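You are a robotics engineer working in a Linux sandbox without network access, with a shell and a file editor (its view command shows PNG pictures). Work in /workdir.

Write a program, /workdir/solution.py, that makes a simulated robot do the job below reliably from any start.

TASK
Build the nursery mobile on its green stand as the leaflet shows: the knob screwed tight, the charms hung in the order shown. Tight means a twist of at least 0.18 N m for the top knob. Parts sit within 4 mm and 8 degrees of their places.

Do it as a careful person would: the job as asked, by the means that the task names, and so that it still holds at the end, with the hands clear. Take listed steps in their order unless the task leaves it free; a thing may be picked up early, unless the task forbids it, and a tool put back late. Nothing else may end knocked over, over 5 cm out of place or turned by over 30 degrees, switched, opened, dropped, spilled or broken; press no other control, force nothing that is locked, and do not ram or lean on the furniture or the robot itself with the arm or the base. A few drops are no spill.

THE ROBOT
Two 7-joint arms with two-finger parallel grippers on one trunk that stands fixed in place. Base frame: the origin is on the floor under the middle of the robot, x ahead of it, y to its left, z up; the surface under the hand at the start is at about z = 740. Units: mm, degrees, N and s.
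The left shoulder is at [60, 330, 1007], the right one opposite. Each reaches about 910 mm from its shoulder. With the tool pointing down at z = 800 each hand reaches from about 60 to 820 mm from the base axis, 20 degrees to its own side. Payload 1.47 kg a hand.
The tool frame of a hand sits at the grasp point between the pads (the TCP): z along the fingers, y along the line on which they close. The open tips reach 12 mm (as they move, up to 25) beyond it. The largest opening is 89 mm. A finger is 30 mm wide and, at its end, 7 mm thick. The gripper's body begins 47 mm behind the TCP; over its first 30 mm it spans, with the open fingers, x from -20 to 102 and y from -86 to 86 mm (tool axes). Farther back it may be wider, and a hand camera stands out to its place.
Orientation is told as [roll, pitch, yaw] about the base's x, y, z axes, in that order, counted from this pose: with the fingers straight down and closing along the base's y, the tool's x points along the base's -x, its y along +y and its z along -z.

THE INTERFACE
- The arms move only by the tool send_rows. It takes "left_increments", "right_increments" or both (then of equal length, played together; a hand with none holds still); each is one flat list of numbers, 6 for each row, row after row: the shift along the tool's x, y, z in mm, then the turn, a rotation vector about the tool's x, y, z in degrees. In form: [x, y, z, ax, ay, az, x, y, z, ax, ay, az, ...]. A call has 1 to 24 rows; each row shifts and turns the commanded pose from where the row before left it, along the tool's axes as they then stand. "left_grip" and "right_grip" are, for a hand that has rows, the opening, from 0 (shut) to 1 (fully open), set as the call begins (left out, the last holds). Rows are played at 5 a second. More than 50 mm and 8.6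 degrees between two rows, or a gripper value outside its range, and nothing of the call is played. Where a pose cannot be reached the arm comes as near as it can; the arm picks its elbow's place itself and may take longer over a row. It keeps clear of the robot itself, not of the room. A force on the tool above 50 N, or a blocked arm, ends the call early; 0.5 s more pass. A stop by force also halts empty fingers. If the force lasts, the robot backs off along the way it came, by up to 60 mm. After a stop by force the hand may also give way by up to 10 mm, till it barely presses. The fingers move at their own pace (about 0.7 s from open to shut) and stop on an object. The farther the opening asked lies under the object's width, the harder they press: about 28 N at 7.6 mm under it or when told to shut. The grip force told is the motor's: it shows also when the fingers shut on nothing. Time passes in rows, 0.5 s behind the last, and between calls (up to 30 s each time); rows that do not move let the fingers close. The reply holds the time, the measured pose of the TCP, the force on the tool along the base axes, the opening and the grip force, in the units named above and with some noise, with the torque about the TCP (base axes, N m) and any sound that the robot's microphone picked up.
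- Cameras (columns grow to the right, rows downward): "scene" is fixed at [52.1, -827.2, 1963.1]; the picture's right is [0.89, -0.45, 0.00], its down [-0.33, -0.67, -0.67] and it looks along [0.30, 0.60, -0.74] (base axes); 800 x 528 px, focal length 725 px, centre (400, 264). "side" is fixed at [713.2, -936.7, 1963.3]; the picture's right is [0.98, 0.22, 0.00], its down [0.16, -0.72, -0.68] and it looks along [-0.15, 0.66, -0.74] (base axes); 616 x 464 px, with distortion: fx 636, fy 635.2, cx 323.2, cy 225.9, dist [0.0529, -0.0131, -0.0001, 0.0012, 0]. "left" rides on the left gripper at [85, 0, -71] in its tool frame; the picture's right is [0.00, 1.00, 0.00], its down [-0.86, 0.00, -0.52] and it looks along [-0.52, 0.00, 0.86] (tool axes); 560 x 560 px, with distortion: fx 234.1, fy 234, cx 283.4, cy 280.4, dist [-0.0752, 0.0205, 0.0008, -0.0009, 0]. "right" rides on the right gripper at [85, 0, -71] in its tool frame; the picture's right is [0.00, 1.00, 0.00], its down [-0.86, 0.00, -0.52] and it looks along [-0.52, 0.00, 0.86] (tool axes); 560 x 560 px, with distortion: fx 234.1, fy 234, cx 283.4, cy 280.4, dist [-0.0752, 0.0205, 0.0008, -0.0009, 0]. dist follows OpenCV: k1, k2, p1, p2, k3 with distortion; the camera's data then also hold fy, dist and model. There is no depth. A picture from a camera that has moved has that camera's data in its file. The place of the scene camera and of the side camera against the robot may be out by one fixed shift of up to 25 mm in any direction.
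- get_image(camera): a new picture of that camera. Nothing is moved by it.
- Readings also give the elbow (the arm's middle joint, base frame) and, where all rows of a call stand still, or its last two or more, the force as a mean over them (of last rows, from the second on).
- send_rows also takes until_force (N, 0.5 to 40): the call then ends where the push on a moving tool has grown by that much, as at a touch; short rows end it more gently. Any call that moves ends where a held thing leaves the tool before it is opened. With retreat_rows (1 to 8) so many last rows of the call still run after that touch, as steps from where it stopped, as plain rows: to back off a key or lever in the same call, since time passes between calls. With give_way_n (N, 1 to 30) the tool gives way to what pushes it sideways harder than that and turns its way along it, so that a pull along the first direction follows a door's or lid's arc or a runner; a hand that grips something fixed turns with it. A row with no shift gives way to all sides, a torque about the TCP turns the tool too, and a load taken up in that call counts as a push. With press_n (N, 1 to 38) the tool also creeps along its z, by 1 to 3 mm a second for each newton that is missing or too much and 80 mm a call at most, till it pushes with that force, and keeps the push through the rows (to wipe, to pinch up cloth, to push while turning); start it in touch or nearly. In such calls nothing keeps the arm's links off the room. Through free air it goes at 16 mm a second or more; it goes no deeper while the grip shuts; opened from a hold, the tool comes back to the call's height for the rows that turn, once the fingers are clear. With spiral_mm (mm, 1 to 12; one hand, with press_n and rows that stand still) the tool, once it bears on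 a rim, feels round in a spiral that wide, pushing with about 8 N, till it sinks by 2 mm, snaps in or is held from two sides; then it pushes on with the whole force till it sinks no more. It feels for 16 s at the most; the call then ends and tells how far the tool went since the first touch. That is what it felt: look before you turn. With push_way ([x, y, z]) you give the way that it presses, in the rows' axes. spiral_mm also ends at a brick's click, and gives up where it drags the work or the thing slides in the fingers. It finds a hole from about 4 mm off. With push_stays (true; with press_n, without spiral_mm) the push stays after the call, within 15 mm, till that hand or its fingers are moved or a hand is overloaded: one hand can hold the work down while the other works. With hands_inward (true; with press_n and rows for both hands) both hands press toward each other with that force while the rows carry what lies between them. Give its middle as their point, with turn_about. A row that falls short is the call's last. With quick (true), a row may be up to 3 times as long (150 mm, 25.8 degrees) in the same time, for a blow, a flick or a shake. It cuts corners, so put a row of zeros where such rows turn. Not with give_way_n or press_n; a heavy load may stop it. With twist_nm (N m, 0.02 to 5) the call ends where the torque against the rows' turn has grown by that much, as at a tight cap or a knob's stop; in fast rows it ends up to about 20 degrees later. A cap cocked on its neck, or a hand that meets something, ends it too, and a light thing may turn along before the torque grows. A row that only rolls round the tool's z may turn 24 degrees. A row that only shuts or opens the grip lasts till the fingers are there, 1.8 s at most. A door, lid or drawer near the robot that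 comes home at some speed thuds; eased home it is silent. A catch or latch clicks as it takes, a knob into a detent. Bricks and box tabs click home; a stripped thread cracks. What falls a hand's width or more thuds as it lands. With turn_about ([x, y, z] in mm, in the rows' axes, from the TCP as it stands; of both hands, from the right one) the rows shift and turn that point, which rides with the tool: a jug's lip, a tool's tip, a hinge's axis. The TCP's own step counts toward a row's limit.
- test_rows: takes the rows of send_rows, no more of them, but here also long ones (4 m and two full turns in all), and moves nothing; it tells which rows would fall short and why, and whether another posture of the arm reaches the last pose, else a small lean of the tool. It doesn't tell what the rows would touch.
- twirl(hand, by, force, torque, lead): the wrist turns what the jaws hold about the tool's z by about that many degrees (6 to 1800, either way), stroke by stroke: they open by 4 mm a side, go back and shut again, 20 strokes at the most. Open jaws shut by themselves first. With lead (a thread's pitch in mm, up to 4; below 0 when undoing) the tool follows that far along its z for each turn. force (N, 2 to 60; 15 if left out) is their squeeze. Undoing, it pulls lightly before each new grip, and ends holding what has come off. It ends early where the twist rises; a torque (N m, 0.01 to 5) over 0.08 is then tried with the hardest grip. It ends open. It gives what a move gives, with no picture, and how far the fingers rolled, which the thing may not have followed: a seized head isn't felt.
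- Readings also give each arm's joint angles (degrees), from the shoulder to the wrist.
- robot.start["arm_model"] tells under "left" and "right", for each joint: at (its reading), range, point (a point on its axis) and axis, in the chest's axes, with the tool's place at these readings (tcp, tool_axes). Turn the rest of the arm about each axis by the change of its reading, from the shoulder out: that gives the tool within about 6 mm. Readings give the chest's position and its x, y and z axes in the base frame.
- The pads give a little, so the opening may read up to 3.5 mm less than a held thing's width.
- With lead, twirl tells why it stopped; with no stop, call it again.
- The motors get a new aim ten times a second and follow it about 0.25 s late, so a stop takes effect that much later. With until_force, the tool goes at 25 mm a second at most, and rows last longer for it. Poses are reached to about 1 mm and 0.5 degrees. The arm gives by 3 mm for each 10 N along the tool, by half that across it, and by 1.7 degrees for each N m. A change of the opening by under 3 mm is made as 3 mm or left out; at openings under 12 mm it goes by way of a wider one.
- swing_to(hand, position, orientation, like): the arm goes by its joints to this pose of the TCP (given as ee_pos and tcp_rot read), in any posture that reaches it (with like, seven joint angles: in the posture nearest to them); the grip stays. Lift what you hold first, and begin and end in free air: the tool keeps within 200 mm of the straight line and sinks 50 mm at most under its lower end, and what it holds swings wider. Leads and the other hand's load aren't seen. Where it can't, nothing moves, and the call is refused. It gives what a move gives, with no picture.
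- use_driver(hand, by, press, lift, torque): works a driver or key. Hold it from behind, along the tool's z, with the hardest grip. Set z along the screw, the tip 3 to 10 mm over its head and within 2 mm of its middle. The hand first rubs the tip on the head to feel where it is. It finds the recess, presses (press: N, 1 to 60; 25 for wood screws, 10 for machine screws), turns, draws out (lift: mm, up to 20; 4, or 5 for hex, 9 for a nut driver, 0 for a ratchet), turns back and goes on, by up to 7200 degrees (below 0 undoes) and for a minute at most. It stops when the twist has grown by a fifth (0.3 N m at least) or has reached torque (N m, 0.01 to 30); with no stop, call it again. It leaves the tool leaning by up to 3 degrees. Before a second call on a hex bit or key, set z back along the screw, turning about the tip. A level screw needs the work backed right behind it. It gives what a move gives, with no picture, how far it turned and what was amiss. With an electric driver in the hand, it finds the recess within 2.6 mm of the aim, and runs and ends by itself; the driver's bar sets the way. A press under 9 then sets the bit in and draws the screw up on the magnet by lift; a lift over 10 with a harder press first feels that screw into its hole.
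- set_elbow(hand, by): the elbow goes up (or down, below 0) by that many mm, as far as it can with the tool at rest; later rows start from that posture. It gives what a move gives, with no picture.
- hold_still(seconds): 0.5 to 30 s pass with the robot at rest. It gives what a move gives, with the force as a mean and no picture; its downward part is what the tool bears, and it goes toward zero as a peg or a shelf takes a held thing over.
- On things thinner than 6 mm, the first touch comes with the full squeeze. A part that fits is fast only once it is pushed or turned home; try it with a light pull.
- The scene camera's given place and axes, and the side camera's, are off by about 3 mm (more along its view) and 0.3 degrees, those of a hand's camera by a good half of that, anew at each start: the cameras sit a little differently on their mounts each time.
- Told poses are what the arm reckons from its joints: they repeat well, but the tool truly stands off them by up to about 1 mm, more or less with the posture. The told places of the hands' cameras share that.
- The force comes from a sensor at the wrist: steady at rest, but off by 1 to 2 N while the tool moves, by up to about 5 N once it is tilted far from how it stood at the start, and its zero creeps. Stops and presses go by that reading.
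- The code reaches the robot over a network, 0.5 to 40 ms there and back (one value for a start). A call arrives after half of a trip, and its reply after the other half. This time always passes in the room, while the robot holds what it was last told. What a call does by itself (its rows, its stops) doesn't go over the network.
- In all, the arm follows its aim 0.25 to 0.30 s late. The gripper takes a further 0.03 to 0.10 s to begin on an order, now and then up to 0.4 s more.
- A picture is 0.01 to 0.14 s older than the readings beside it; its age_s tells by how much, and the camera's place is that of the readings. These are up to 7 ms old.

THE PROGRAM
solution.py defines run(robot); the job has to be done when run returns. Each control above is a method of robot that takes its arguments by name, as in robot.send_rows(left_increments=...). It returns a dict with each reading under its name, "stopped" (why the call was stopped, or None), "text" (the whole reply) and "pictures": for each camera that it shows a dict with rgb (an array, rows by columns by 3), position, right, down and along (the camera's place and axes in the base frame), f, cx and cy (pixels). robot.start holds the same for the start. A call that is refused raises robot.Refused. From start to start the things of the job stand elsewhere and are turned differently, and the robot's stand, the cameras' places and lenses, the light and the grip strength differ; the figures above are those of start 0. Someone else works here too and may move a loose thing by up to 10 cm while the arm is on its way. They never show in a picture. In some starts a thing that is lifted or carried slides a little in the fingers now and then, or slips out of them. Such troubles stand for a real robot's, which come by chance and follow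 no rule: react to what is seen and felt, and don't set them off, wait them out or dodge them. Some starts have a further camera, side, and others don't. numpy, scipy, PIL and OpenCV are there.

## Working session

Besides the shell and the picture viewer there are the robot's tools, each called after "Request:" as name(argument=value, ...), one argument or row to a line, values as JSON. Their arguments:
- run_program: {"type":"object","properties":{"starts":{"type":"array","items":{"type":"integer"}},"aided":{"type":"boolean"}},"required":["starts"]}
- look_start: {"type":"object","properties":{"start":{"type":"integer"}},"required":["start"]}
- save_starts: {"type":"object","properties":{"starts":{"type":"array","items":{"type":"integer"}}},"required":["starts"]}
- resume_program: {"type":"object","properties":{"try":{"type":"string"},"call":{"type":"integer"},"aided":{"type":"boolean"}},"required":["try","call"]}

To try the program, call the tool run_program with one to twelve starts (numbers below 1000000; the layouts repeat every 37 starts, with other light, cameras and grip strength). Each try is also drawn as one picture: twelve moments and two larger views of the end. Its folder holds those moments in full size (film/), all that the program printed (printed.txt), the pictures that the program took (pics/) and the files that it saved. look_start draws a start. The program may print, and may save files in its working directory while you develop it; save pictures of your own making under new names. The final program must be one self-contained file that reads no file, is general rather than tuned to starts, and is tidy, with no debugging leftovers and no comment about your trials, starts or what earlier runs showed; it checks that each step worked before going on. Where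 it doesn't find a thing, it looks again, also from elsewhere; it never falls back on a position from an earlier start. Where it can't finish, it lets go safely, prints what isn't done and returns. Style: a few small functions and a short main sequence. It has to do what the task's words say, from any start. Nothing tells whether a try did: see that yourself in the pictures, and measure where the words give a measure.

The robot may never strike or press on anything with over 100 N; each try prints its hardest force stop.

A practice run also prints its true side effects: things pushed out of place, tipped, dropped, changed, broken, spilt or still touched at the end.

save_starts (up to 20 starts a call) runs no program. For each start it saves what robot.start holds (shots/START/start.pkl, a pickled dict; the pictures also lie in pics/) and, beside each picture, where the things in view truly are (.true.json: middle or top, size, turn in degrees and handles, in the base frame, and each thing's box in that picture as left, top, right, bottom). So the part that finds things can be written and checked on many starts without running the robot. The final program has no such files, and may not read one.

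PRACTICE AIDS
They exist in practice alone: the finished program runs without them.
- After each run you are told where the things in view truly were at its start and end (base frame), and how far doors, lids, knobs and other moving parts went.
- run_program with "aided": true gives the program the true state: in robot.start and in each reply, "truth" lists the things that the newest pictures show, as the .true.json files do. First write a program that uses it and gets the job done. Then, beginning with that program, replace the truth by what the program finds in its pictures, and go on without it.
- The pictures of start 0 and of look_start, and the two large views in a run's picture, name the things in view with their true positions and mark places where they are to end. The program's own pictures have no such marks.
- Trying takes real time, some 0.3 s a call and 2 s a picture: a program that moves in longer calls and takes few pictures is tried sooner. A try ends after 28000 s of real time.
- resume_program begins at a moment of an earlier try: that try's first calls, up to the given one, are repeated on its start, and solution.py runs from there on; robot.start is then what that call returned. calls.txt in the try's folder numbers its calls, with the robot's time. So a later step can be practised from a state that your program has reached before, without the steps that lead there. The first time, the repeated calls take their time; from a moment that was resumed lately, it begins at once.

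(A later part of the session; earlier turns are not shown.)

Request:
run_program(
  starts=[12,13,14,15,16,17,18,19,20,21,22,23],
  aided=true,
)

```text
start 12: the program ran to its end; ended at 12 s after 8 calls; force stops 0; side effects: none; picture: runs/010_start12/film.png
truly, at the start (base frame, mm): mobile stand middle [551.0, 57.0, 835.0], turned -20.0 degrees; mobile hub middle [616.0, 216.0, 751.0], turned -44.0 degrees; mobile arm middle [591.0, 465.0, 766.0], turned 0.0 degrees; mobile arm middle [591.0, 415.0, 766.0], turned 0.0 degrees; mobile arm middle [591.0, 365.0, 766.0], turned 0.0 degrees; mobile arm middle [591.0, 315.0, 766.0], turned 0.0 degrees; star charm middle [627.0, -302.0, 828.0], turned -105.0 degrees; cloud charm middle [660.0, -175.0, 832.0], turned -105.0 degrees; moon charm middle [610.0, -366.0, 827.0], turned -105.0 degrees; heart charm middle [643.0, -239.0, 827.0], turned -105.0 degrees; top knob middle [403.0, 116.0, 756.0], turned 54.0 degrees; end knob middle [460.0, -676.0, 761.0], turned 28.0 degrees; knob rest middle [460.0, -710.0, 747.0], turned -90.0 degrees; ribbon rod middle [575.0, -709.0, 766.0], turned 90.0 degrees; parts board middle [593.0, 390.0, 755.0], turned -90.0 degrees; ribbon rod middle [645.0, -709.0, 766.0], turned 90.0 degrees
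truly, at the end (base frame, mm): mobile stand middle [551.0, 57.0, 835.0], turned -20.0 degrees; mobile hub middle [616.0, 216.0, 751.0], turned -44.0 degrees; mobile arm middle [591.0, 465.0, 766.0], turned 0.0 degrees; mobile arm middle [591.0, 415.0, 766.0], turned 0.0 degrees; mobile arm middle [591.0, 365.0, 766.0], turned 0.0 degrees; mobile arm middle [591.0, 315.0, 766.0], turned 0.0 degrees; star charm middle [627.0, -302.0, 828.0], turned -105.0 degrees; cloud charm middle [660.0, -175.0, 832.0], turned -105.0 degrees; moon charm middle [610.0, -366.0, 827.0], turned -105.0 degrees; heart charm middle [643.0, -239.0, 827.0], turned -105.0 degrees; top knob middle [403.0, 116.0, 756.0], turned 54.0 degrees; nursery mobile leaflet middle [799.0, 287.0, 873.0], turned -87.0 degrees; charm stand middle [625.0, -268.0, 804.0], turned 165.0 degrees; parts board middle [593.0, 390.0, 755.0], turned -90.0 degrees

start 13: the program ran to its end; ended at 12 s after 8 calls; force stops 0; side effects: none; picture: runs/010_start13/film.png
truly, at the start (base frame, mm): mobile stand middle [777.0, 22.0, 835.0], turned 149.0 degrees; mobile hub middle [533.0, 23.0, 751.0], turned -54.0 degrees; mobile arm middle [777.0, 350.0, 766.0], turned -27.0 degrees; mobile arm middle [755.0, 305.0, 766.0], turned -27.0 degrees; mobile arm middle [732.0, 260.0, 766.0], turned -27.0 degrees; mobile arm middle [710.0, 216.0, 766.0], turned -27.0 degrees; star charm middle [539.0, -325.0, 828.0], turned -90.0 degrees; cloud charm middle [539.0, -193.0, 832.0], turned -90.0 degrees; moon charm middle [539.0, -390.0, 827.0], turned -90.0 degrees; heart charm middle [539.0, -259.0, 827.0], turned -90.0 degrees; top knob middle [515.0, 311.0, 756.0], turned -58.0 degrees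; charm stand middle [529.0, -292.0, 804.0], turned -180.0 degrees
truly, at the end (base frame, mm): mobile stand middle [777.0, 22.0, 835.0], turned 149.0 degrees; mobile hub middle [533.0, 23.0, 751.0], turned -54.0 degrees; mobile arm middle [777.0, 350.0, 766.0], turned -27.0 degrees; mobile arm middle [755.0, 305.0, 766.0], turned -27.0 degrees; mobile arm middle [732.0, 260.0, 766.0], turned -27.0 degrees; mobile arm middle [710.0, 216.0, 766.0], turned -27.0 degrees; star charm middle [539.0, -325.0, 828.0], turned -90.0 degrees; cloud charm middle [539.0, -193.0, 832.0], turned -90.0 degrees; moon charm middle [539.0, -390.0, 827.0], turned -90.0 degrees; heart charm middle [539.0, -259.0, 827.0], turned -90.0 degrees; top knob middle [515.0, 311.0, 756.0], turned -58.0 degrees; charm stand middle [529.0, -292.0, 804.0], turned -180.0 degrees; parts board middle [745.0, 282.0, 755.0], turned -117.0 degrees; nursery mobile leaflet middle [1010.0, 247.0, 873.0], turned -87.0 degrees

start 14: the program ran to its end; ended at 12 s after 8 calls; force stops 0; side effects: none; picture: runs/010_start14/film.png
truly, at the start (base frame, mm): mobile stand middle [718.0, 36.0, 835.0], turned 158.0 degrees; mobile hub middle [569.0, 103.0, 751.0], turned 169.0 degrees; mobile arm middle [697.0, 482.0, 766.0], turned -3.0 degrees; mobile arm middle [695.0, 432.0, 766.0], turned -3.0 degrees; mobile arm middle [692.0, 382.0, 766.0], turned -3.0 degrees; mobile arm middle [689.0, 332.0, 766.0], turned -3.0 degrees; star charm middle [726.0, -305.0, 828.0], turned -72.0 degrees; cloud charm middle [686.0, -180.0, 832.0], turned -72.0 degrees; moon charm middle [746.0, -368.0, 827.0], turned -72.0 degrees; heart charm middle [706.0, -243.0, 827.0], turned -72.0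 degrees; top knob middle [596.0, 182.0, 756.0], turned 87.0 degrees; charm stand middle [706.0, -277.0, 804.0], turned -162.0 degrees
truly, at the end (base frame, mm): mobile stand middle [718.0, 36.0, 835.0], turned 158.0 degrees; mobile hub middle [569.0, 103.0, 751.0], turned 169.0 degrees; mobile arm middle [697.0, 482.0, 766.0], turned -3.0 degrees; mobile arm middle [695.0, 432.0, 766.0], turned -3.0 degrees; mobile arm middle [692.0, 382.0, 766.0], turned -3.0 degrees; mobile arm middle [689.0, 332.0, 766.0], turned -3.0 degrees; star charm middle [726.0, -305.0, 828.0], turned -72.0 degrees; cloud charm middle [686.0, -180.0, 832.0], turned -72.0 degrees; moon charm middle [746.0, -368.0, 827.0], turned -72.0 degrees; heart charm middle [706.0, -243.0, 827.0], turned -72.0 degrees; top knob middle [596.0, 182.0, 756.0], turned 87.0 degrees; parts board middle [695.0, 407.0, 755.0], turned -93.0 degrees; nursery mobile leaflet middle [911.0, 388.0, 873.0], turned -97.0 degrees; charm stand middle [706.0, -277.0, 804.0], turned -162.0 degrees

start 15: the program ran to its end; ended at 11 s after 8 calls; force stops 0; side effects: none; picture: runs/010_start15/film.png
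truly, at the start (base frame, mm): mobile stand middle [699.0, 125.0, 835.0], turned -108.0 degrees; mobile hub middle [591.0, 296.0, 751.0], turned -155.0 degrees; mobile arm middle [740.0, 548.0, 766.0], turned -20.0 degrees; mobile arm middle [723.0, 501.0, 766.0], turned -20.0 degrees; mobile arm middle [706.0, 454.0, 766.0], turned -20.0 degrees; mobile arm middle [689.0, 407.0, 766.0], turned -20.0 degrees; star charm middle [527.0, -166.0, 828.0], turned -72.0 degrees; cloud charm middle [486.0, -40.0, 832.0], turned -72.0 degrees; moon charm middle [547.0, -228.0, 827.0], turned -72.0 degrees; heart charm middle [507.0, -103.0, 827.0], turned -72.0 degrees; top knob middle [523.0, 68.0, 756.0], turned 40.0 degrees; charm stand middle [507.0, -137.0, 804.0], turned -162.0 degrees
truly, at the end (base frame, mm): mobile stand middle [699.0, 125.0, 835.0], turned -108.0 degrees; mobile hub middle [591.0, 296.0, 751.0], turned -155.0 degrees; mobile arm middle [740.0, 548.0, 766.0], turned -20.0 degrees; mobile arm middle [723.0, 501.0, 766.0], turned -20.0 degrees; mobile arm middle [706.0, 454.0, 766.0], turned -20.0 degrees; mobile arm middle [689.0, 407.0, 766.0], turned -20.0 degrees; star charm middle [527.0, -166.0, 828.0], turned -72.0 degrees; cloud charm middle [486.0, -40.0, 832.0], turned -72.0 degrees; moon charm middle [547.0, -228.0, 827.0], turned -72.0 degrees; heart charm middle [507.0, -103.0, 827.0], turned -72.0 degrees; top knob middle [523.0, 68.0, 756.0], turned 40.0 degrees; charm stand middle [507.0, -137.0, 804.0], turned -162.0 degrees; parts board middle [716.0, 477.0, 755.0], turned -110.0 degrees; nursery mobile leaflet middle [958.0, 397.0, 873.0], turned -93.0 degrees; end knob middle [510.0, -626.0, 761.0], turned 28.0 degrees

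start 16: the program ran to its end; ended at 12 s after 8 calls; force stops 0; side effects: none; picture: runs/010_start16/film.png
truly, at the start (base frame, mm): mobile stand middle [687.0, -30.0, 835.0], turned 70.0 degrees; mobile hub middle [513.0, -99.0, 751.0], turned 91.0 degrees; mobile arm middle [699.0, 401.0, 766.0], turned 5.0 degrees; mobile arm middle [703.0, 351.0, 766.0], turned 5.0 degrees; mobile arm middle [708.0, 301.0, 766.0], turned 5.0 degrees; mobile arm middle [713.0, 252.0, 766.0], turned 5.0 degrees; star charm middle [564.0, -373.0, 828.0], turned -88.0 degrees; cloud charm middle [558.0, -241.0, 832.0], turned -88.0 degrees; moon charm middle [567.0, -438.0, 827.0], turned -88.0 degrees; heart charm middle [561.0, -307.0, 827.0], turned -88.0 degrees; top knob middle [567.0, 277.0, 756.0], turned 20.0 degrees; charm stand middle [553.0, -340.0, 804.0], turned -178.0 degrees; parts board middle [707.0, 326.0, 755.0], turned -85.0 degrees
truly, at the end (base frame, mm): mobile stand middle [687.0, -30.0, 835.0], turned 70.0 degrees; mobile hub middle [513.0, -99.0, 751.0], turned 91.0 degrees; mobile arm middle [699.0, 401.0, 766.0], turned 5.0 degrees; mobile arm middle [703.0, 351.0, 766.0], turned 5.0 degrees; mobile arm middle [708.0, 301.0, 766.0], turned 5.0 degrees; mobile arm middle [713.0, 252.0, 766.0], turned 5.0 degrees; star charm middle [564.0, -373.0, 828.0], turned -88.0 degrees; cloud charm middle [558.0, -241.0, 832.0], turned -88.0 degrees; moon charm middle [567.0, -438.0, 827.0], turned -88.0 degrees; heart charm middle [561.0, -307.0, 827.0], turned -88.0 degrees; top knob middle [567.0, 277.0, 756.0], turned 20.0 degrees; charm stand middle [553.0, -340.0, 804.0], turned -178.0 degrees; parts board middle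 [707.0, 326.0, 755.0], turned -85.0 degrees; nursery mobile leaflet middle [920.0, 310.0, 873.0], turned -86.0 degrees

start 17: the program ran to its end; ended at 11 s after 8 calls; force stops 0; side effects: none; picture: runs/010_start17/film.png
truly, at the start (base frame, mm): mobile stand middle [615.0, 27.0, 835.0], turned -107.0 degrees; mobile hub middle [541.0, 384.0, 751.0], turned -147.0 degrees; mobile arm middle [693.0, 508.0, 766.0], turned -1.0 degrees; mobile arm middle [693.0, 458.0, 766.0], turned -1.0 degrees; mobile arm middle [692.0, 408.0, 766.0], turned -1.0 degrees; mobile arm middle [692.0, 358.0, 766.0], turned -1.0 degrees; star charm middle [587.0, -270.0, 828.0], turned -107.0 degrees; cloud charm middle [626.0, -143.0, 832.0], turned -107.0 degrees; moon charm middle [567.0, -332.0, 827.0], turned -107.0 degrees; heart charm middle [606.0, -206.0, 827.0], turned -107.0 degrees; top knob middle [795.0, 143.0, 756.0], turned 89.0 degrees; parts board middle [694.0, 433.0, 755.0], turned -91.0 degrees; end knob middle [560.0, -676.0, 761.0], turned 28.0 degrees; knob rest middle [560.0, -710.0, 747.0], turned -90.0 degrees; nursery mobile leaflet middle [953.0, 330.0, 873.0], turned -95.0 degrees
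truly, at the end (base frame, mm): mobile stand middle [615.0, 27.0, 835.0], turned -107.0 degrees; mobile hub middle [541.0, 384.0, 751.0], turned -147.0 degrees; mobile arm middle [693.0, 508.0, 766.0], turned -1.0 degrees; mobile arm middle [693.0, 458.0, 766.0], turned -1.0 degrees; mobile arm middle [692.0, 408.0, 766.0], turned -1.0 degrees; mobile arm middle [692.0, 358.0, 766.0], turned -1.0 degrees; star charm middle [587.0, -270.0, 828.0], turned -107.0 degrees; cloud charm middle [626.0, -143.0, 832.0], turned -107.0 degrees; moon charm middle [567.0, -332.0, 827.0], turned -107.0 degrees; heart charm middle [606.0, -206.0, 827.0], turned -107.0 degrees; top knob middle [795.0, 143.0, 756.0], turned 89.0 degrees; charm stand middle [587.0, -235.0, 804.0], turned 163.0 degrees; parts board middle [694.0, 433.0, 755.0], turned -91.0 degrees; nursery mobile leaflet middle [953.0, 330.0, 873.0], turned -95.0 degrees

start 18: the program ran to its end; ended at 12 s after 8 calls; force stops 0; side effects: none; picture: runs/010_start18/film.png
truly, at the start (base frame, mm): mobile stand middle [745.0, 198.0, 835.0], turned 162.0 degrees; mobile hub middle [757.0, 635.0, 751.0], turned -17.0 degrees; mobile arm middle [729.0, 509.0, 766.0], turned -2.0 degrees; mobile arm middle [727.0, 459.0, 766.0], turned -2.0 degrees; mobile arm middle [725.0, 409.0, 766.0], turned -2.0 degrees; mobile arm middle [723.0, 359.0, 766.0], turned -2.0 degrees; star charm middle [607.0, -241.0, 828.0], turned -69.0 degrees; cloud charm middle [560.0, -118.0, 832.0], turned -69.0 degrees; moon charm middle [631.0, -302.0, 827.0], turned -69.0 degrees; heart charm middle [584.0, -179.0, 827.0], turned -69.0 degrees; top knob middle [543.0, 147.0, 756.0], turned -114.0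 degrees; charm stand middle [586.0, -214.0, 804.0], turned -159.0 degrees
truly, at the end (base frame, mm): mobile stand middle [745.0, 198.0, 835.0], turned 162.0 degrees; mobile hub middle [757.0, 635.0, 751.0], turned -17.0 degrees; mobile arm middle [729.0, 509.0, 766.0], turned -2.0 degrees; mobile arm middle [727.0, 459.0, 766.0], turned -2.0 degrees; mobile arm middle [725.0, 409.0, 766.0], turned -2.0 degrees; mobile arm middle [723.0, 359.0, 766.0], turned -2.0 degrees; star charm middle [607.0, -241.0, 828.0], turned -69.0 degrees; cloud charm middle [560.0, -118.0, 832.0], turned -69.0 degrees; moon charm middle [631.0, -302.0, 827.0], turned -69.0 degrees; heart charm middle [584.0, -179.0, 827.0], turned -69.0 degrees; top knob middle [543.0, 147.0, 756.0], turned -114.0 degrees; charm stand middle [586.0, -214.0, 804.0], turned -159.0 degrees; parts board middle [728.0, 434.0, 755.0], turned -92.0 degrees; nursery mobile leaflet middle [988.0, 447.0, 873.0], turned -96.0 degrees; end knob middle [560.0, -626.0, 761.0], turned 28.0 degrees

start 19: the program ran to its end; ended at 11 s after 8 calls; force stops 0; side effects: none; picture: runs/010_start19/film.png
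truly, at the start (base frame, mm): mobile stand middle [548.0, -71.0, 835.0], turned -54.0 degrees; mobile hub middle [433.0, 364.0, 751.0], turned 87.0 degrees; mobile arm middle [581.0, 392.0, 766.0], turned 1.0 degrees; mobile arm middle [582.0, 342.0, 766.0], turned 1.0 degrees; mobile arm middle [582.0, 292.0, 766.0], turned 1.0 degrees; mobile arm middle [583.0, 242.0, 766.0], turned 1.0 degrees; star charm middle [695.0, -398.0, 828.0], turned -72.0 degrees; cloud charm middle [653.0, -273.0, 832.0], turned -72.0 degrees; moon charm middle [716.0, -461.0, 827.0], turned -72.0 degrees; heart charm middle [674.0, -336.0, 827.0], turned -72.0 degrees; top knob middle [613.0, 130.0, 756.0], turned -20.0 degrees; end knob middle [460.0, -776.0, 761.0], turned 28.0 degrees; knob rest middle [460.0, -810.0, 747.0], turned -90.0 degrees; parts board middle [584.0, 317.0, 755.0], turned -89.0 degrees; ribbon rod middle [575.0, -809.0, 766.0], turned 90.0 degrees; ribbon rod middle [645.0, -809.0, 766.0], turned 90.0 degrees
truly, at the end (base frame, mm): mobile stand middle [548.0, -71.0, 835.0], turned -54.0 degrees; mobile hub middle [433.0, 364.0, 751.0], turned 87.0 degrees; mobile arm middle [581.0, 392.0, 766.0], turned 1.0 degrees; mobile arm middle [582.0, 342.0, 766.0], turned 1.0 degrees; mobile arm middle [582.0, 292.0, 766.0], turned 1.0 degrees; mobile arm middle [583.0, 242.0, 766.0], turned 1.0 degrees; star charm middle [695.0, -398.0, 828.0], turned -72.0 degrees; cloud charm middle [653.0, -273.0, 832.0], turned -72.0 degrees; moon charm middle [716.0, -461.0, 827.0], turned -72.0 degrees; heart charm middle [674.0, -336.0, 827.0], turned -72.0 degrees; top knob middle [613.0, 130.0, 756.0], turned -20.0 degrees; nursery mobile leaflet middle [886.0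, 291.0, 873.0], turned -78.0 degrees; parts board middle [584.0, 317.0, 755.0], turned -89.0 degrees; charm stand middle [675.0, -370.0, 804.0], turned -162.0 degrees

start 20: the program ran to its end; ended at 12 s after 8 calls; force stops 0; side effects: none; picture: runs/010_start20/film.png
truly, at the start (base frame, mm): mobile stand middle [653.0, 65.0, 835.0], turned 55.0 degrees; mobile hub middle [466.0, -113.0, 751.0], turned -87.0 degrees; mobile arm middle [705.0, 425.0, 766.0], turned -5.0 degrees; mobile arm middle [701.0, 375.0, 766.0], turned -5.0 degrees; mobile arm middle [696.0, 325.0, 766.0], turned -5.0 degrees; mobile arm middle [692.0, 275.0, 766.0], turned -5.0 degrees; star charm middle [532.0, -347.0, 828.0], turned -88.0 degrees; cloud charm middle [526.0, -215.0, 832.0], turned -88.0 degrees; moon charm middle [534.0, -413.0, 827.0], turned -88.0 degrees; heart charm middle [529.0, -281.0, 827.0], turned -88.0 degrees; top knob middle [486.0, 283.0, 756.0], turned -91.0 degrees; charm stand middle [520.0, -315.0, 804.0], turned -178.0 degrees
truly, at the end (base frame, mm): mobile stand middle [653.0, 65.0, 835.0], turned 55.0 degrees; mobile hub middle [466.0, -113.0, 751.0], turned -87.0 degrees; mobile arm middle [705.0, 425.0, 766.0], turned -5.0 degrees; mobile arm middle [701.0, 375.0, 766.0], turned -5.0 degrees; mobile arm middle [696.0, 325.0, 766.0], turned -5.0 degrees; mobile arm middle [692.0, 275.0, 766.0], turned -5.0 degrees; star charm middle [532.0, -347.0, 828.0], turned -88.0 degrees; cloud charm middle [526.0, -215.0, 832.0], turned -88.0 degrees; moon charm middle [534.0, -413.0, 827.0], turned -88.0 degrees; heart charm middle [529.0, -281.0, 827.0], turned -88.0 degrees; top knob middle [486.0, 283.0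, 756.0], turned -91.0 degrees; charm stand middle [520.0, -315.0, 804.0], turned -178.0 degrees; parts board middle [700.0, 350.0, 755.0], turned -95.0 degrees; nursery mobile leaflet middle [923.0, 377.0, 873.0], turned -94.0 degrees

start 21: the program ran to its end; ended at 11 s after 8 calls; force stops 0; side effects: none; picture: runs/010_start21/film.png
truly, at the start (base frame, mm): mobile stand middle [580.0, 30.0, 835.0], turned -131.0 degrees; mobile hub middle [639.0, 223.0, 751.0], turned 63.0 degrees; mobile arm middle [627.0, 455.0, 766.0], turned 3.0 degrees; mobile arm middle [630.0, 405.0, 766.0], turned 3.0 degrees; mobile arm middle [632.0, 355.0, 766.0], turned 3.0 degrees; mobile arm middle [635.0, 305.0, 766.0], turned 3.0 degrees; star charm middle [670.0, -268.0, 828.0], turned -78.0 degrees; cloud charm middle [643.0, -139.0, 832.0], turned -78.0 degrees; moon charm middle [683.0, -332.0, 827.0], turned -78.0 degrees; heart charm middle [656.0, -203.0, 827.0], turned -78.0 degrees; top knob middle [485.0, 377.0, 756.0], turned 83.0 degrees; parts board middle [632.0, 380.0, 755.0], turned -87.0 degrees; charm stand middle [653.0, -237.0, 804.0], turned -168.0 degrees
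truly, at the end (base frame, mm): mobile stand middle [580.0, 30.0, 835.0], turned -131.0 degrees; mobile hub middle [639.0, 223.0, 751.0], turned 63.0 degrees; mobile arm middle [627.0, 455.0, 766.0], turned 3.0 degrees; mobile arm middle [630.0, 405.0, 766.0], turned 3.0 degrees; mobile arm middle [632.0, 355.0, 766.0], turned 3.0 degrees; mobile arm middle [635.0, 305.0, 766.0], turned 3.0 degrees; star charm middle [670.0, -268.0, 828.0], turned -78.0 degrees; cloud charm middle [643.0, -139.0, 832.0], turned -78.0 degrees; moon charm middle [683.0, -332.0, 827.0], turned -78.0 degrees; heart charm middle [656.0, -203.0, 827.0], turned -78.0 degrees; top knob middle [485.0, 377.0, 756.0], turned 83.0 degrees; parts board middle [632.0, 380.0, 755.0], turned -87.0 degrees; charm stand middle [653.0, -237.0, 804.0], turned -168.0 degrees; nursery mobile leaflet middle [915.0, 273.0, 873.0], turned -100.0 degrees

start 22: the program ran to its end; ended at 11 s after 8 calls; force stops 0; side effects: none; picture: runs/010_start22/film.png
truly, at the start (base frame, mm): mobile stand middle [612.0, -19.0, 835.0], turned -106.0 degrees; mobile hub middle [613.0, 174.0, 751.0], turned 15.0 degrees; mobile arm middle [640.0, 407.0, 766.0], turned 2.0 degrees; mobile arm middle [642.0, 357.0, 766.0], turned 2.0 degrees; mobile arm middle [643.0, 307.0, 766.0], turned 2.0 degrees; mobile arm middle [645.0, 257.0, 766.0], turned 2.0 degrees; star charm middle [691.0, -336.0, 828.0], turned -115.0 degrees; cloud charm middle [746.0, -217.0, 832.0], turned -115.0 degrees; moon charm middle [663.0, -396.0, 827.0], turned -115.0 degrees; heart charm middle [719.0, -277.0, 827.0], turned -115.0 degrees; top knob middle [516.0, 160.0, 756.0], turned -124.0 degrees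; parts board middle [644.0, 332.0, 755.0], turned -88.0 degrees; charm stand middle [696.0, -302.0, 804.0], turned 155.0 degrees
truly, at the end (base frame, mm): mobile stand middle [612.0, -19.0, 835.0], turned -106.0 degrees; mobile hub middle [613.0, 174.0, 751.0], turned 15.0 degrees; mobile arm middle [640.0, 407.0, 766.0], turned 2.0 degrees; mobile arm middle [642.0, 357.0, 766.0], turned 2.0 degrees; mobile arm middle [643.0, 307.0, 766.0], turned 2.0 degrees; mobile arm middle [645.0, 257.0, 766.0], turned 2.0 degrees; star charm middle [691.0, -336.0, 828.0], turned -115.0 degrees; cloud charm middle [746.0, -217.0, 832.0], turned -115.0 degrees; moon charm middle [663.0, -396.0, 827.0], turned -115.0 degrees; heart charm middle [719.0, -277.0, 827.0], turned -115.0 degrees; top knob middle [516.0, 160.0, 756.0], turned -124.0 degrees; parts board middle [644.0, 332.0, 755.0], turned -88.0 degrees; charm stand middle [696.0, -302.0, 804.0], turned 155.0 degrees; nursery mobile leaflet middle [937.0, 247.0, 873.0], turned -76.0 degrees

start 23: the program ran to its end; ended at 11 s after 8 calls; force stops 0; side effects: none; picture: runs/010_start23/film.png
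truly, at the start (base frame, mm): mobile stand middle [541.0, -54.0, 835.0], turned -140.0 degrees; mobile hub middle [584.0, 124.0, 751.0], turned -110.0 degrees; mobile arm middle [584.0, 395.0, 766.0], turned -12.0 degrees; mobile arm middle [574.0, 346.0, 766.0], turned -12.0 degrees; mobile arm middle [563.0, 297.0, 766.0], turned -12.0 degrees; mobile arm middle [553.0, 248.0, 766.0], turned -12.0 degrees; star charm middle [622.0, -392.0, 828.0], turned -89.0 degrees; cloud charm middle [620.0, -260.0, 832.0], turned -89.0 degrees; moon charm middle [622.0, -457.0, 827.0], turned -89.0 degrees; heart charm middle [621.0, -326.0, 827.0], turned -89.0 degrees; top knob middle [703.0, -35.0, 756.0], turned -135.0 degrees; parts board middle [570.0, 321.0, 755.0], turned -102.0 degrees; end knob middle [510.0, -776.0, 761.0], turned 28.0 degrees; knob rest middle [510.0, -810.0, 747.0], turned -90.0 degrees
truly, at the end (base frame, mm): mobile stand middle [541.0, -54.0, 835.0], turned -140.0 degrees; mobile hub middle [584.0, 124.0, 751.0], turned -110.0 degrees; mobile arm middle [584.0, 395.0, 766.0], turned -12.0 degrees; mobile arm middle [574.0, 346.0, 766.0], turned -12.0 degrees; mobile arm middle [563.0, 297.0, 766.0], turned -12.0 degrees; mobile arm middle [553.0, 248.0, 766.0], turned -12.0 degrees; star charm middle [622.0, -392.0, 828.0], turned -89.0 degrees; cloud charm middle [620.0, -260.0, 832.0], turned -89.0 degrees; moon charm middle [622.0, -457.0, 827.0], turned -89.0 degrees; heart charm middle [621.0, -326.0, 827.0], turned -89.0 degrees; top knob middle [703.0, -35.0, 756.0], turned -135.0 degrees; charm stand middle [611.0, -359.0, 804.0], turned -179.0 degrees; parts board middle [570.0, 321.0, 755.0], turned -102.0 degrees; nursery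 mobile leaflet middle [911.0, 145.0, 873.0], turned -94.0 degrees
```

Request:
run_program(
  starts=[24,25,26,27,28,29,30,31,32,33,34,36],
  aided=true,
)

```text
start 24: the program ran to its end; ended at 12 s after 8 calls; force stops 0; side effects: none; picture: runs/011_start24/film.png
truly, at the start (base frame, mm): mobile stand middle [656.0, 77.0, 835.0], turned 3.0 degrees; mobile hub middle [617.0, 274.0, 751.0], turned 73.0 degrees; mobile arm middle [705.0, 516.0, 766.0], turned -2.0 degrees; mobile arm middle [703.0, 466.0, 766.0], turned -2.0 degrees; mobile arm middle [701.0, 416.0, 766.0], turned -2.0 degrees; mobile arm middle [699.0, 366.0, 766.0], turned -2.0 degrees; star charm middle [568.0, -283.0, 828.0], turned -94.0 degrees; cloud charm middle [577.0, -151.0, 832.0], turned -94.0 degrees; moon charm middle [564.0, -348.0, 827.0], turned -94.0 degrees; heart charm middle [573.0, -217.0, 827.0], turned -94.0 degrees; top knob middle [540.0, 475.0, 756.0], turned -138.0 degrees; charm stand middle [561.0, -249.0, 804.0], turned 176.0 degrees
truly, at the end (base frame, mm): mobile stand middle [656.0, 77.0, 835.0], turned 3.0 degrees; mobile hub middle [617.0, 274.0, 751.0], turned 73.0 degrees; mobile arm middle [705.0, 516.0, 766.0], turned -2.0 degrees; mobile arm middle [703.0, 466.0, 766.0], turned -2.0 degrees; mobile arm middle [701.0, 416.0, 766.0], turned -2.0 degrees; mobile arm middle [699.0, 366.0, 766.0], turned -2.0 degrees; star charm middle [568.0, -283.0, 828.0], turned -94.0 degrees; cloud charm middle [577.0, -151.0, 832.0], turned -94.0 degrees; moon charm middle [564.0, -348.0, 827.0], turned -94.0 degrees; heart charm middle [573.0, -217.0, 827.0], turned -94.0 degrees; top knob middle [540.0, 475.0, 756.0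], turned -138.0 degrees; charm stand middle [561.0, -249.0, 804.0], turned 176.0 degrees; nursery mobile leaflet middle [912.0, 370.0, 873.0], turned -88.0 degrees; parts board middle [703.0, 441.0, 755.0], turned -92.0 degrees

start 25: the program ran to its end; ended at 12 s after 8 calls; force stops 0; side effects: none; picture: runs/011_start25/film.png
truly, at the start (base frame, mm): mobile stand middle [742.0, 8.0, 835.0], turned -35.0 degrees; mobile hub middle [501.0, 221.0, 751.0], turned -173.0 degrees; mobile arm middle [641.0, 345.0, 766.0], turned 5.0 degrees; mobile arm middle [645.0, 295.0, 766.0], turned 5.0 degrees; mobile arm middle [650.0, 245.0, 766.0], turned 5.0 degrees; mobile arm middle [654.0, 196.0, 766.0], turned 5.0 degrees; star charm middle [728.0, -299.0, 828.0], turned -96.0 degrees; cloud charm middle [742.0, -168.0, 832.0], turned -96.0 degrees; moon charm middle [721.0, -365.0, 827.0], turned -96.0 degrees; heart charm middle [735.0, -234.0, 827.0], turned -96.0 degrees; top knob middle [592.0, 470.0, 756.0], turned -160.0 degrees; parts board middle [649.0, 270.0, 755.0], turned -85.0 degrees; charm stand middle [721.0, -266.0, 804.0], turned 174.0 degrees
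truly, at the end (base frame, mm): mobile stand middle [742.0, 8.0, 835.0], turned -35.0 degrees; mobile hub middle [501.0, 221.0, 751.0], turned -173.0 degrees; mobile arm middle [641.0, 345.0, 766.0], turned 5.0 degrees; mobile arm middle [645.0, 295.0, 766.0], turned 5.0 degrees; mobile arm middle [650.0, 245.0, 766.0], turned 5.0 degrees; mobile arm middle [654.0, 196.0, 766.0], turned 5.0 degrees; star charm middle [728.0, -299.0, 828.0], turned -96.0 degrees; cloud charm middle [742.0, -168.0, 832.0], turned -96.0 degrees; moon charm middle [721.0, -365.0, 827.0], turned -96.0 degrees; heart charm middle [735.0, -234.0, 827.0], turned -96.0 degrees; top knob middle [592.0, 470.0, 756.0], turned -160.0 degrees; parts board middle [649.0, 270.0, 755.0], turned -85.0 degrees; nursery mobile leaflet middle [930.0, 353.0, 873.0], turned -99.0 degrees; charm stand middle [721.0, -266.0, 804.0], turned 174.0 degrees

start 26: the program ran to its end; ended at 12 s after 8 calls; force stops 0; side effects: none; picture: runs/011_start26/film.png
truly, at the start (base frame, mm): mobile stand middle [657.0, 85.0, 835.0], turned -4.0 degrees; mobile hub middle [621.0, 274.0, 751.0], turned -83.0 degrees; mobile arm middle [547.0, 524.0, 766.0], turned 3.0 degrees; mobile arm middle [550.0, 474.0, 766.0], turned 3.0 degrees; mobile arm middle [553.0, 424.0, 766.0], turned 3.0 degrees; mobile arm middle [556.0, 374.0, 766.0], turned 3.0 degrees; star charm middle [587.0, -199.0, 828.0], turned -112.0 degrees; cloud charm middle [637.0, -76.0, 832.0], turned -112.0 degrees; moon charm middle [562.0, -259.0, 827.0], turned -112.0 degrees; heart charm middle [612.0, -137.0, 827.0], turned -112.0 degrees; top knob middle [487.0, 257.0, 756.0], turned 80.0 degrees; end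 knob middle [510.0, -626.0, 761.0], turned 28.0 degrees; knob rest middle [510.0, -660.0, 747.0], turned -90.0 degrees; ribbon rod middle [625.0, -659.0, 766.0], turned 90.0 degrees; ribbon rod middle [695.0, -659.0, 766.0], turned 90.0 degrees; rod rest middle [660.0, -660.0, 750.0], turned -90.0 degrees
truly, at the end (base frame, mm): mobile stand middle [657.0, 85.0, 835.0], turned -4.0 degrees; mobile hub middle [621.0, 274.0, 751.0], turned -83.0 degrees; mobile arm middle [547.0, 524.0, 766.0], turned 3.0 degrees; mobile arm middle [550.0, 474.0, 766.0], turned 3.0 degrees; mobile arm middle [553.0, 424.0, 766.0], turned 3.0 degrees; mobile arm middle [556.0, 374.0, 766.0], turned 3.0 degrees; star charm middle [587.0, -199.0, 828.0], turned -112.0 degrees; cloud charm middle [637.0, -76.0, 832.0], turned -112.0 degrees; moon charm middle [562.0, -259.0, 827.0], turned -112.0 degrees; heart charm middle [612.0, -137.0, 827.0], turned -112.0 degrees; top knob middle [487.0, 257.0, 756.0], turned 80.0 degrees; charm stand middle [590.0, -164.0, 804.0], turned 158.0 degrees; parts board middle [553.0, 449.0, 755.0], turned -87.0 degrees; nursery mobile leaflet middle [949.0, 435.0, 873.0], turned -95.0 degrees; end knob middle [510.0, -626.0, 761.0], turned 28.0 degrees

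start 27: the program ran to its end; ended at 12 s after 8 calls; force stops 0; side effects: none; picture: runs/011_start27/film.png
truly, at the start (base frame, mm): mobile stand middle [482.0, 79.0, 835.0], turned 156.0 degrees; mobile hub middle [639.0, 91.0, 751.0], turned -7.0 degrees; mobile arm middle [679.0, 389.0, 766.0], turned -14.0 degrees; mobile arm middle [667.0, 340.0, 766.0], turned -14.0 degrees; mobile arm middle [654.0, 292.0, 766.0], turned -14.0 degrees; mobile arm middle [642.0, 243.0, 766.0], turned -14.0 degrees; star charm middle [550.0, -323.0, 828.0], turned -101.0 degrees; cloud charm middle [575.0, -193.0, 832.0], turned -101.0 degrees; moon charm middle [538.0, -387.0, 827.0], turned -101.0 degrees; heart charm middle [563.0, -258.0, 827.0], turned -101.0 degrees; top knob middle [421.0, 337.0, 756.0], turned 147.0 degrees; charm stand middle [547.0, -289.0, 804.0], turned 169.0 degrees; parts board middle [662.0, 315.0, 755.0], turned -104.0 degrees
truly, at the end (base frame, mm): mobile stand middle [482.0, 79.0, 835.0], turned 156.0 degrees; mobile hub middle [639.0, 91.0, 751.0], turned -7.0 degrees; mobile arm middle [679.0, 389.0, 766.0], turned -14.0 degrees; mobile arm middle [667.0, 340.0, 766.0], turned -14.0 degrees; mobile arm middle [654.0, 292.0, 766.0], turned -14.0 degrees; mobile arm middle [642.0, 243.0, 766.0], turned -14.0 degrees; star charm middle [550.0, -323.0, 828.0], turned -101.0 degrees; cloud charm middle [575.0, -193.0, 832.0], turned -101.0 degrees; moon charm middle [538.0, -387.0, 827.0], turned -101.0 degrees; heart charm middle [563.0, -258.0, 827.0], turned -101.0 degrees; top knob middle [421.0, 337.0, 756.0], turned 147.0 degrees; charm stand middle [547.0, -289.0, 804.0], turned 169.0 degrees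; parts board middle [662.0, 315.0, 755.0], turned -104.0 degrees; nursery mobile leaflet middle [899.0, 340.0, 873.0], turned -98.0 degrees

start 28: the program ran to its end; ended at 12 s after 8 calls; force stops 0; side effects: none; picture: runs/011_start28/film.png
truly, at the start (base frame, mm): mobile stand middle [536.0, -104.0, 835.0], turned 26.0 degrees; mobile hub middle [427.0, 60.0, 751.0], turned 99.0 degrees; mobile arm middle [625.0, 278.0, 766.0], turned 1.0 degrees; mobile arm middle [626.0, 228.0, 766.0], turned 1.0 degrees; mobile arm middle [627.0, 178.0, 766.0], turned 1.0 degrees; mobile arm middle [628.0, 128.0, 766.0], turned 1.0 degrees; star charm middle [570.0, -392.0, 828.0], turned -58.0 degrees; cloud charm middle [501.0, -279.0, 832.0], turned -58.0 degrees; moon charm middle [605.0, -447.0, 827.0], turned -58.0 degrees; heart charm middle [536.0, -335.0, 827.0], turned -58.0 degrees; top knob middle [606.0, 48.0, 756.0], turned 158.0 degrees; parts board middle [628.0, 203.0, 755.0], turned -89.0 degrees; charm stand middle [545.0, -369.0, 804.0], turned -148.0 degrees; nursery mobile leaflet middle [845.0, 212.0, 873.0], turned -94.0 degrees
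truly, at the end (base frame, mm): mobile stand middle [536.0, -104.0, 835.0], turned 26.0 degrees; mobile hub middle [427.0, 60.0, 751.0], turned 99.0 degrees; mobile arm middle [625.0, 278.0, 766.0], turned 1.0 degrees; mobile arm middle [626.0, 228.0, 766.0], turned 1.0 degrees; mobile arm middle [627.0, 178.0, 766.0], turned 1.0 degrees; mobile arm middle [628.0, 128.0, 766.0], turned 1.0 degrees; star charm middle [570.0, -392.0, 828.0], turned -58.0 degrees; cloud charm middle [501.0, -279.0, 832.0], turned -58.0 degrees; moon charm middle [605.0, -447.0, 827.0], turned -58.0 degrees; heart charm middle [536.0, -335.0, 827.0], turned -58.0 degrees; top knob middle [606.0, 48.0, 756.0], turned 158.0 degrees; charm stand middle [545.0, -369.0, 804.0], turned -148.0 degrees; nursery mobile leaflet middle [845.0, 212.0, 873.0], turned -94.0 degrees; parts board middle [628.0, 203.0, 755.0], turned -89.0 degrees

start 29: the program ran to its end; ended at 12 s after 8 calls; force stops 0; side effects: none; picture: runs/011_start29/film.png
truly, at the start (base frame, mm): mobile stand middle [688.0, 64.0, 835.0], turned -105.0 degrees; mobile hub middle [522.0, -78.0, 751.0], turned -79.0 degrees; mobile arm middle [777.0, 357.0, 766.0], turned -3.0 degrees; mobile arm middle [774.0, 307.0, 766.0], turned -3.0 degrees; mobile arm middle [771.0, 257.0, 766.0], turned -3.0 degrees; mobile arm middle [768.0, 207.0, 766.0], turned -3.0 degrees; star charm middle [622.0, -384.0, 828.0], turned -87.0 degrees; cloud charm middle [615.0, -252.0, 832.0], turned -87.0 degrees; moon charm middle [626.0, -449.0, 827.0], turned -87.0 degrees; heart charm middle [619.0, -318.0, 827.0], turned -87.0 degrees; top knob middle [603.0, 286.0, 756.0], turned 127.0 degrees
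truly, at the end (base frame, mm): mobile stand middle [688.0, 64.0, 835.0], turned -105.0 degrees; mobile hub middle [522.0, -78.0, 751.0], turned -79.0 degrees; mobile arm middle [777.0, 357.0, 766.0], turned -3.0 degrees; mobile arm middle [774.0, 307.0, 766.0], turned -3.0 degrees; mobile arm middle [771.0, 257.0, 766.0], turned -3.0 degrees; mobile arm middle [768.0, 207.0, 766.0], turned -3.0 degrees; star charm middle [622.0, -384.0, 828.0], turned -87.0 degrees; cloud charm middle [615.0, -252.0, 832.0], turned -87.0 degrees; moon charm middle [626.0, -449.0, 827.0], turned -87.0 degrees; heart charm middle [619.0, -318.0, 827.0], turned -87.0 degrees; top knob middle [603.0, 286.0, 756.0], turned 127.0 degrees; charm stand middle [611.0, -351.0, 804.0], turned -177.0 degrees; parts board middle [774.0, 282.0, 755.0], turned -93.0 degrees; nursery mobile leaflet middle [994.0, 222.0, 873.0], turned -98.0 degrees

start 30: the program ran to its end; ended at 13 s after 8 calls; force stops 0; side effects: none; picture: runs/011_start30/film.png
truly, at the start (base frame, mm): mobile stand middle [655.0, 4.0, 835.0], turned 87.0 degrees; mobile hub middle [511.0, 130.0, 751.0], turned 18.0 degrees; mobile arm middle [670.0, 362.0, 766.0], turned 10.0 degrees; mobile arm middle [679.0, 313.0, 766.0], turned 10.0 degrees; mobile arm middle [687.0, 263.0, 766.0], turned 10.0 degrees; mobile arm middle [696.0, 214.0, 766.0], turned 10.0 degrees; star charm middle [614.0, -300.0, 828.0], turned -113.0 degrees; cloud charm middle [665.0, -178.0, 832.0], turned -113.0 degrees; moon charm middle [589.0, -360.0, 827.0], turned -113.0 degrees; heart charm middle [640.0, -239.0, 827.0], turned -113.0 degrees; top knob middle [417.0, 154.0, 756.0], turned 115.0 degrees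; charm stand middle [618.0, -265.0, 804.0], turned 157.0 degrees; parts board middle [684.0, 288.0, 755.0], turned -80.0 degrees
truly, at the end (base frame, mm): mobile stand middle [655.0, 4.0, 835.0], turned 87.0 degrees; mobile hub middle [511.0, 130.0, 751.0], turned 18.0 degrees; mobile arm middle [670.0, 362.0, 766.0], turned 10.0 degrees; mobile arm middle [679.0, 313.0, 766.0], turned 10.0 degrees; mobile arm middle [687.0, 263.0, 766.0], turned 10.0 degrees; mobile arm middle [696.0, 214.0, 766.0], turned 10.0 degrees; star charm middle [614.0, -300.0, 828.0], turned -113.0 degrees; cloud charm middle [665.0, -178.0, 832.0], turned -113.0 degrees; moon charm middle [589.0, -360.0, 827.0], turned -113.0 degrees; heart charm middle [640.0, -239.0, 827.0], turned -113.0 degrees; top knob middle [417.0, 154.0, 756.0], turned 115.0 degrees; parts board middle [684.0, 288.0, 755.0], turned -80.0 degrees; charm stand middle [618.0, -265.0, 804.0], turned 157.0 degrees; nursery mobile leaflet middle [938.0, 216.0, 873.0], turned -88.0 degrees

start 31: the program ran to its end; ended at 12 s after 8 calls; force stops 0; side effects: none; picture: runs/011_start31/film.png
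truly, at the start (base frame, mm): mobile stand middle [650.0, 135.0, 835.0], turned -177.0 degrees; mobile hub middle [646.0, 519.0, 751.0], turned 35.0 degrees; mobile arm middle [759.0, 421.0, 766.0], turned -7.0 degrees; mobile arm middle [753.0, 372.0, 766.0], turned -7.0 degrees; mobile arm middle [747.0, 322.0, 766.0], turned -7.0 degrees; mobile arm middle [742.0, 272.0, 766.0], turned -7.0 degrees; star charm middle [711.0, -177.0, 828.0], turned -103.0 degrees; cloud charm middle [739.0, -48.0, 832.0], turned -103.0 degrees; moon charm middle [696.0, -241.0, 827.0], turned -103.0 degrees; heart charm middle [725.0, -113.0, 827.0], turned -103.0 degrees; top knob middle [554.0, 321.0, 756.0], turned 106.0 degrees; charm stand middle [708.0, -143.0, 804.0], turned 167.0 degrees
truly, at the end (base frame, mm): mobile stand middle [650.0, 135.0, 835.0], turned -177.0 degrees; mobile hub middle [646.0, 519.0, 751.0], turned 35.0 degrees; mobile arm middle [759.0, 421.0, 766.0], turned -7.0 degrees; mobile arm middle [753.0, 372.0, 766.0], turned -7.0 degrees; mobile arm middle [747.0, 322.0, 766.0], turned -7.0 degrees; mobile arm middle [742.0, 272.0, 766.0], turned -7.0 degrees; star charm middle [711.0, -177.0, 828.0], turned -103.0 degrees; cloud charm middle [739.0, -48.0, 832.0], turned -103.0 degrees; moon charm middle [696.0, -241.0, 827.0], turned -103.0 degrees; heart charm middle [725.0, -113.0, 827.0], turned -103.0 degrees; top knob middle [554.0, 321.0, 756.0], turned 106.0 degrees; parts board middle [752.0, 347.0, 755.0], turned -97.0 degrees; charm stand middle [708.0, -143.0, 804.0], turned 167.0 degrees; nursery mobile leaflet middle [999.0, 326.0, 873.0], turned -77.0 degrees

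start 32: the program ran to its end; ended at 12 s after 8 calls; force stops 0; side effects: none; picture: runs/011_start32/film.png
truly, at the start (base frame, mm): mobile stand middle [660.0, -36.0, 835.0], turned 113.0 degrees; mobile hub middle [507.0, 129.0, 751.0], turned -26.0 degrees; mobile arm middle [637.0, 300.0, 766.0], turned 10.0 degrees; mobile arm middle [646.0, 251.0, 766.0], turned 10.0 degrees; mobile arm middle [655.0, 202.0, 766.0], turned 10.0 degrees; mobile arm middle [664.0, 153.0, 766.0], turned 10.0 degrees; star charm middle [659.0, -346.0, 828.0], turned -109.0 degrees; cloud charm middle [702.0, -221.0, 832.0], turned -109.0 degrees; moon charm middle [637.0, -408.0, 827.0], turned -109.0 degrees; heart charm middle [680.0, -283.0, 827.0], turned -109.0 degrees; top knob middle [507.0, -67.0, 756.0], turned 142.0 degrees; charm stand middle [660.0, -311.0, 804.0], turned 161.0 degrees
truly, at the end (base frame, mm): mobile stand middle [660.0, -36.0, 835.0], turned 113.0 degrees; mobile hub middle [507.0, 129.0, 751.0], turned -26.0 degrees; mobile arm middle [637.0, 300.0, 766.0], turned 10.0 degrees; mobile arm middle [646.0, 251.0, 766.0], turned 10.0 degrees; mobile arm middle [655.0, 202.0, 766.0], turned 10.0 degrees; mobile arm middle [664.0, 153.0, 766.0], turned 10.0 degrees; star charm middle [659.0, -346.0, 828.0], turned -109.0 degrees; cloud charm middle [702.0, -221.0, 832.0], turned -109.0 degrees; moon charm middle [637.0, -408.0, 827.0], turned -109.0 degrees; heart charm middle [680.0, -283.0, 827.0], turned -109.0 degrees; top knob middle [507.0, -67.0, 756.0], turned 142.0 degrees; parts board middle [652.0, 227.0, 755.0], turned -80.0 degrees; nursery mobile leaflet middle [894.0, 307.0, 873.0], turned -93.0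 degrees; charm stand middle [660.0, -311.0, 804.0], turned 161.0 degrees

start 33: the program ran to its end; ended at 12 s after 8 calls; force stops 0; side effects: none; picture: runs/011_start33/film.png
truly, at the start (base frame, mm): mobile stand middle [609.0, -71.0, 835.0], turned -61.0 degrees; mobile hub middle [467.0, 349.0, 751.0], turned -54.0 degrees; mobile arm middle [671.0, 284.0, 766.0], turned -19.0 degrees; mobile arm middle [655.0, 237.0, 766.0], turned -19.0 degrees; mobile arm middle [639.0, 190.0, 766.0], turned -19.0 degrees; mobile arm middle [623.0, 142.0, 766.0], turned -19.0 degrees; star charm middle [595.0, -374.0, 828.0], turned -96.0 degrees; cloud charm middle [609.0, -243.0, 832.0], turned -96.0 degrees; moon charm middle [588.0, -439.0, 827.0], turned -96.0 degrees; heart charm middle [602.0, -308.0, 827.0], turned -96.0 degrees; top knob middle [475.0, 232.0, 756.0], turned -97.0 degrees; parts board middle [649.0, 213.0, 755.0], turned -109.0 degrees; charm stand middle [588.0, -340.0, 804.0], turned 174.0 degrees
truly, at the end (base frame, mm): mobile stand middle [609.0, -71.0, 835.0], turned -61.0 degrees; mobile hub middle [467.0, 349.0, 751.0], turned -54.0 degrees; mobile arm middle [671.0, 284.0, 766.0], turned -19.0 degrees; mobile arm middle [655.0, 237.0, 766.0], turned -19.0 degrees; mobile arm middle [639.0, 190.0, 766.0], turned -19.0 degrees; mobile arm middle [623.0, 142.0, 766.0], turned -19.0 degrees; star charm middle [595.0, -374.0, 828.0], turned -96.0 degrees; cloud charm middle [609.0, -243.0, 832.0], turned -96.0 degrees; moon charm middle [588.0, -439.0, 827.0], turned -96.0 degrees; heart charm middle [602.0, -308.0, 827.0], turned -96.0 degrees; top knob middle [475.0, 232.0, 756.0], turned -97.0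 degrees; charm stand middle [588.0, -340.0, 804.0], turned 174.0 degrees; nursery mobile leaflet middle [878.0, 213.0, 873.0], turned -92.0 degrees; parts board middle [649.0, 213.0, 755.0], turned -109.0 degrees

start 34: the program ran to its end; ended at 12 s after 8 calls; force stops 0; side effects: none; picture: runs/011_start34/film.png
truly, at the start (base frame, mm): mobile stand middle [561.0, 208.0, 835.0], turned 172.0 degrees; mobile hub middle [405.0, 167.0, 751.0], turned 93.0 degrees; mobile arm middle [561.0, 565.0, 766.0], turned 10.0 degrees; mobile arm middle [570.0, 516.0, 766.0], turned 10.0 degrees; mobile arm middle [579.0, 466.0, 766.0], turned 10.0 degrees; mobile arm middle [588.0, 417.0, 766.0], turned 10.0 degrees; star charm middle [562.0, -231.0, 828.0], turned -101.0 degrees; cloud charm middle [588.0, -102.0, 832.0], turned -101.0 degrees; moon charm middle [550.0, -295.0, 827.0], turned -101.0 degrees; heart charm middle [575.0, -166.0, 827.0], turned -101.0 degrees; top knob middle [389.0, 377.0, 756.0], turned -10.0 degrees; charm stand middle [559.0, -197.0, 804.0], turned 169.0 degrees; parts board middle [576.0, 491.0, 755.0], turned -80.0 degrees
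truly, at the end (base frame, mm): mobile stand middle [561.0, 208.0, 835.0], turned 172.0 degrees; mobile hub middle [405.0, 167.0, 751.0], turned 93.0 degrees; mobile arm middle [561.0, 565.0, 766.0], turned 10.0 degrees; mobile arm middle [570.0, 516.0, 766.0], turned 10.0 degrees; mobile arm middle [579.0, 466.0, 766.0], turned 10.0 degrees; mobile arm middle [588.0, 417.0, 766.0], turned 10.0 degrees; star charm middle [562.0, -231.0, 828.0], turned -101.0 degrees; cloud charm middle [588.0, -102.0, 832.0], turned -101.0 degrees; moon charm middle [550.0, -295.0, 827.0], turned -101.0 degrees; heart charm middle [575.0, -166.0, 827.0], turned -101.0 degrees; top knob middle [389.0, 377.0, 756.0], turned -10.0 degrees; nursery mobile leaflet middle [810.0, 290.0, 873.0], turned -84.0 degrees; charm stand middle [559.0, -197.0, 804.0], turned 169.0 degrees; parts board middle [576.0, 491.0, 755.0], turned -80.0 degrees; ribbon rod middle [525.0, -659.0, 766.0], turned 90.0 degrees

start 36: the program ran to its end; ended at 13 s after 8 calls; force stops 0; side effects: none; picture: runs/011_start36/film.png
truly, at the start (base frame, mm): mobile stand middle [393.0, 83.0, 835.0], turned -1.0 degrees; mobile hub middle [358.0, 266.0, 751.0], turned 113.0 degrees; mobile arm middle [512.0, 526.0, 766.0], turned -32.0 degrees; mobile arm middle [486.0, 483.0, 766.0], turned -32.0 degrees; mobile arm middle [460.0, 441.0, 766.0], turned -32.0 degrees; mobile arm middle [433.0, 398.0, 766.0], turned -32.0 degrees; star charm middle [401.0, -198.0, 828.0], turned -95.0 degrees; cloud charm middle [413.0, -66.0, 832.0], turned -95.0 degrees; moon charm middle [395.0, -263.0, 827.0], turned -95.0 degrees; heart charm middle [407.0, -132.0, 827.0], turned -95.0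 degrees; top knob middle [520.0, 238.0, 756.0], turned -11.0 degrees; charm stand middle [394.0, -164.0, 804.0], turned 175.0 degrees; parts board middle [474.0, 461.0, 755.0], turned -122.0 degrees
truly, at the end (base frame, mm): mobile stand middle [393.0, 83.0, 835.0], turned -1.0 degrees; mobile hub middle [358.0, 266.0, 751.0], turned 113.0 degrees; mobile arm middle [512.0, 526.0, 766.0], turned -32.0 degrees; mobile arm middle [486.0, 483.0, 766.0], turned -32.0 degrees; mobile arm middle [460.0, 441.0, 766.0], turned -32.0 degrees; mobile arm middle [433.0, 398.0, 766.0], turned -32.0 degrees; star charm middle [401.0, -198.0, 828.0], turned -95.0 degrees; cloud charm middle [413.0, -66.0, 832.0], turned -95.0 degrees; moon charm middle [395.0, -263.0, 827.0], turned -95.0 degrees; heart charm middle [407.0, -132.0, 827.0], turned -95.0 degrees; top knob middle [520.0, 238.0, 756.0], turned -11.0 degrees; nursery mobile leaflet middle [837.0, 395.0, 873.0], turned -103.0 degrees; charm stand middle [394.0, -164.0, 804.0], turned 175.0 degrees; parts board middle [474.0, 461.0, 755.0], turned -122.0 degrees; ribbon rod middle [525.0, -660.0, 766.0], turned 90.0 degrees
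```

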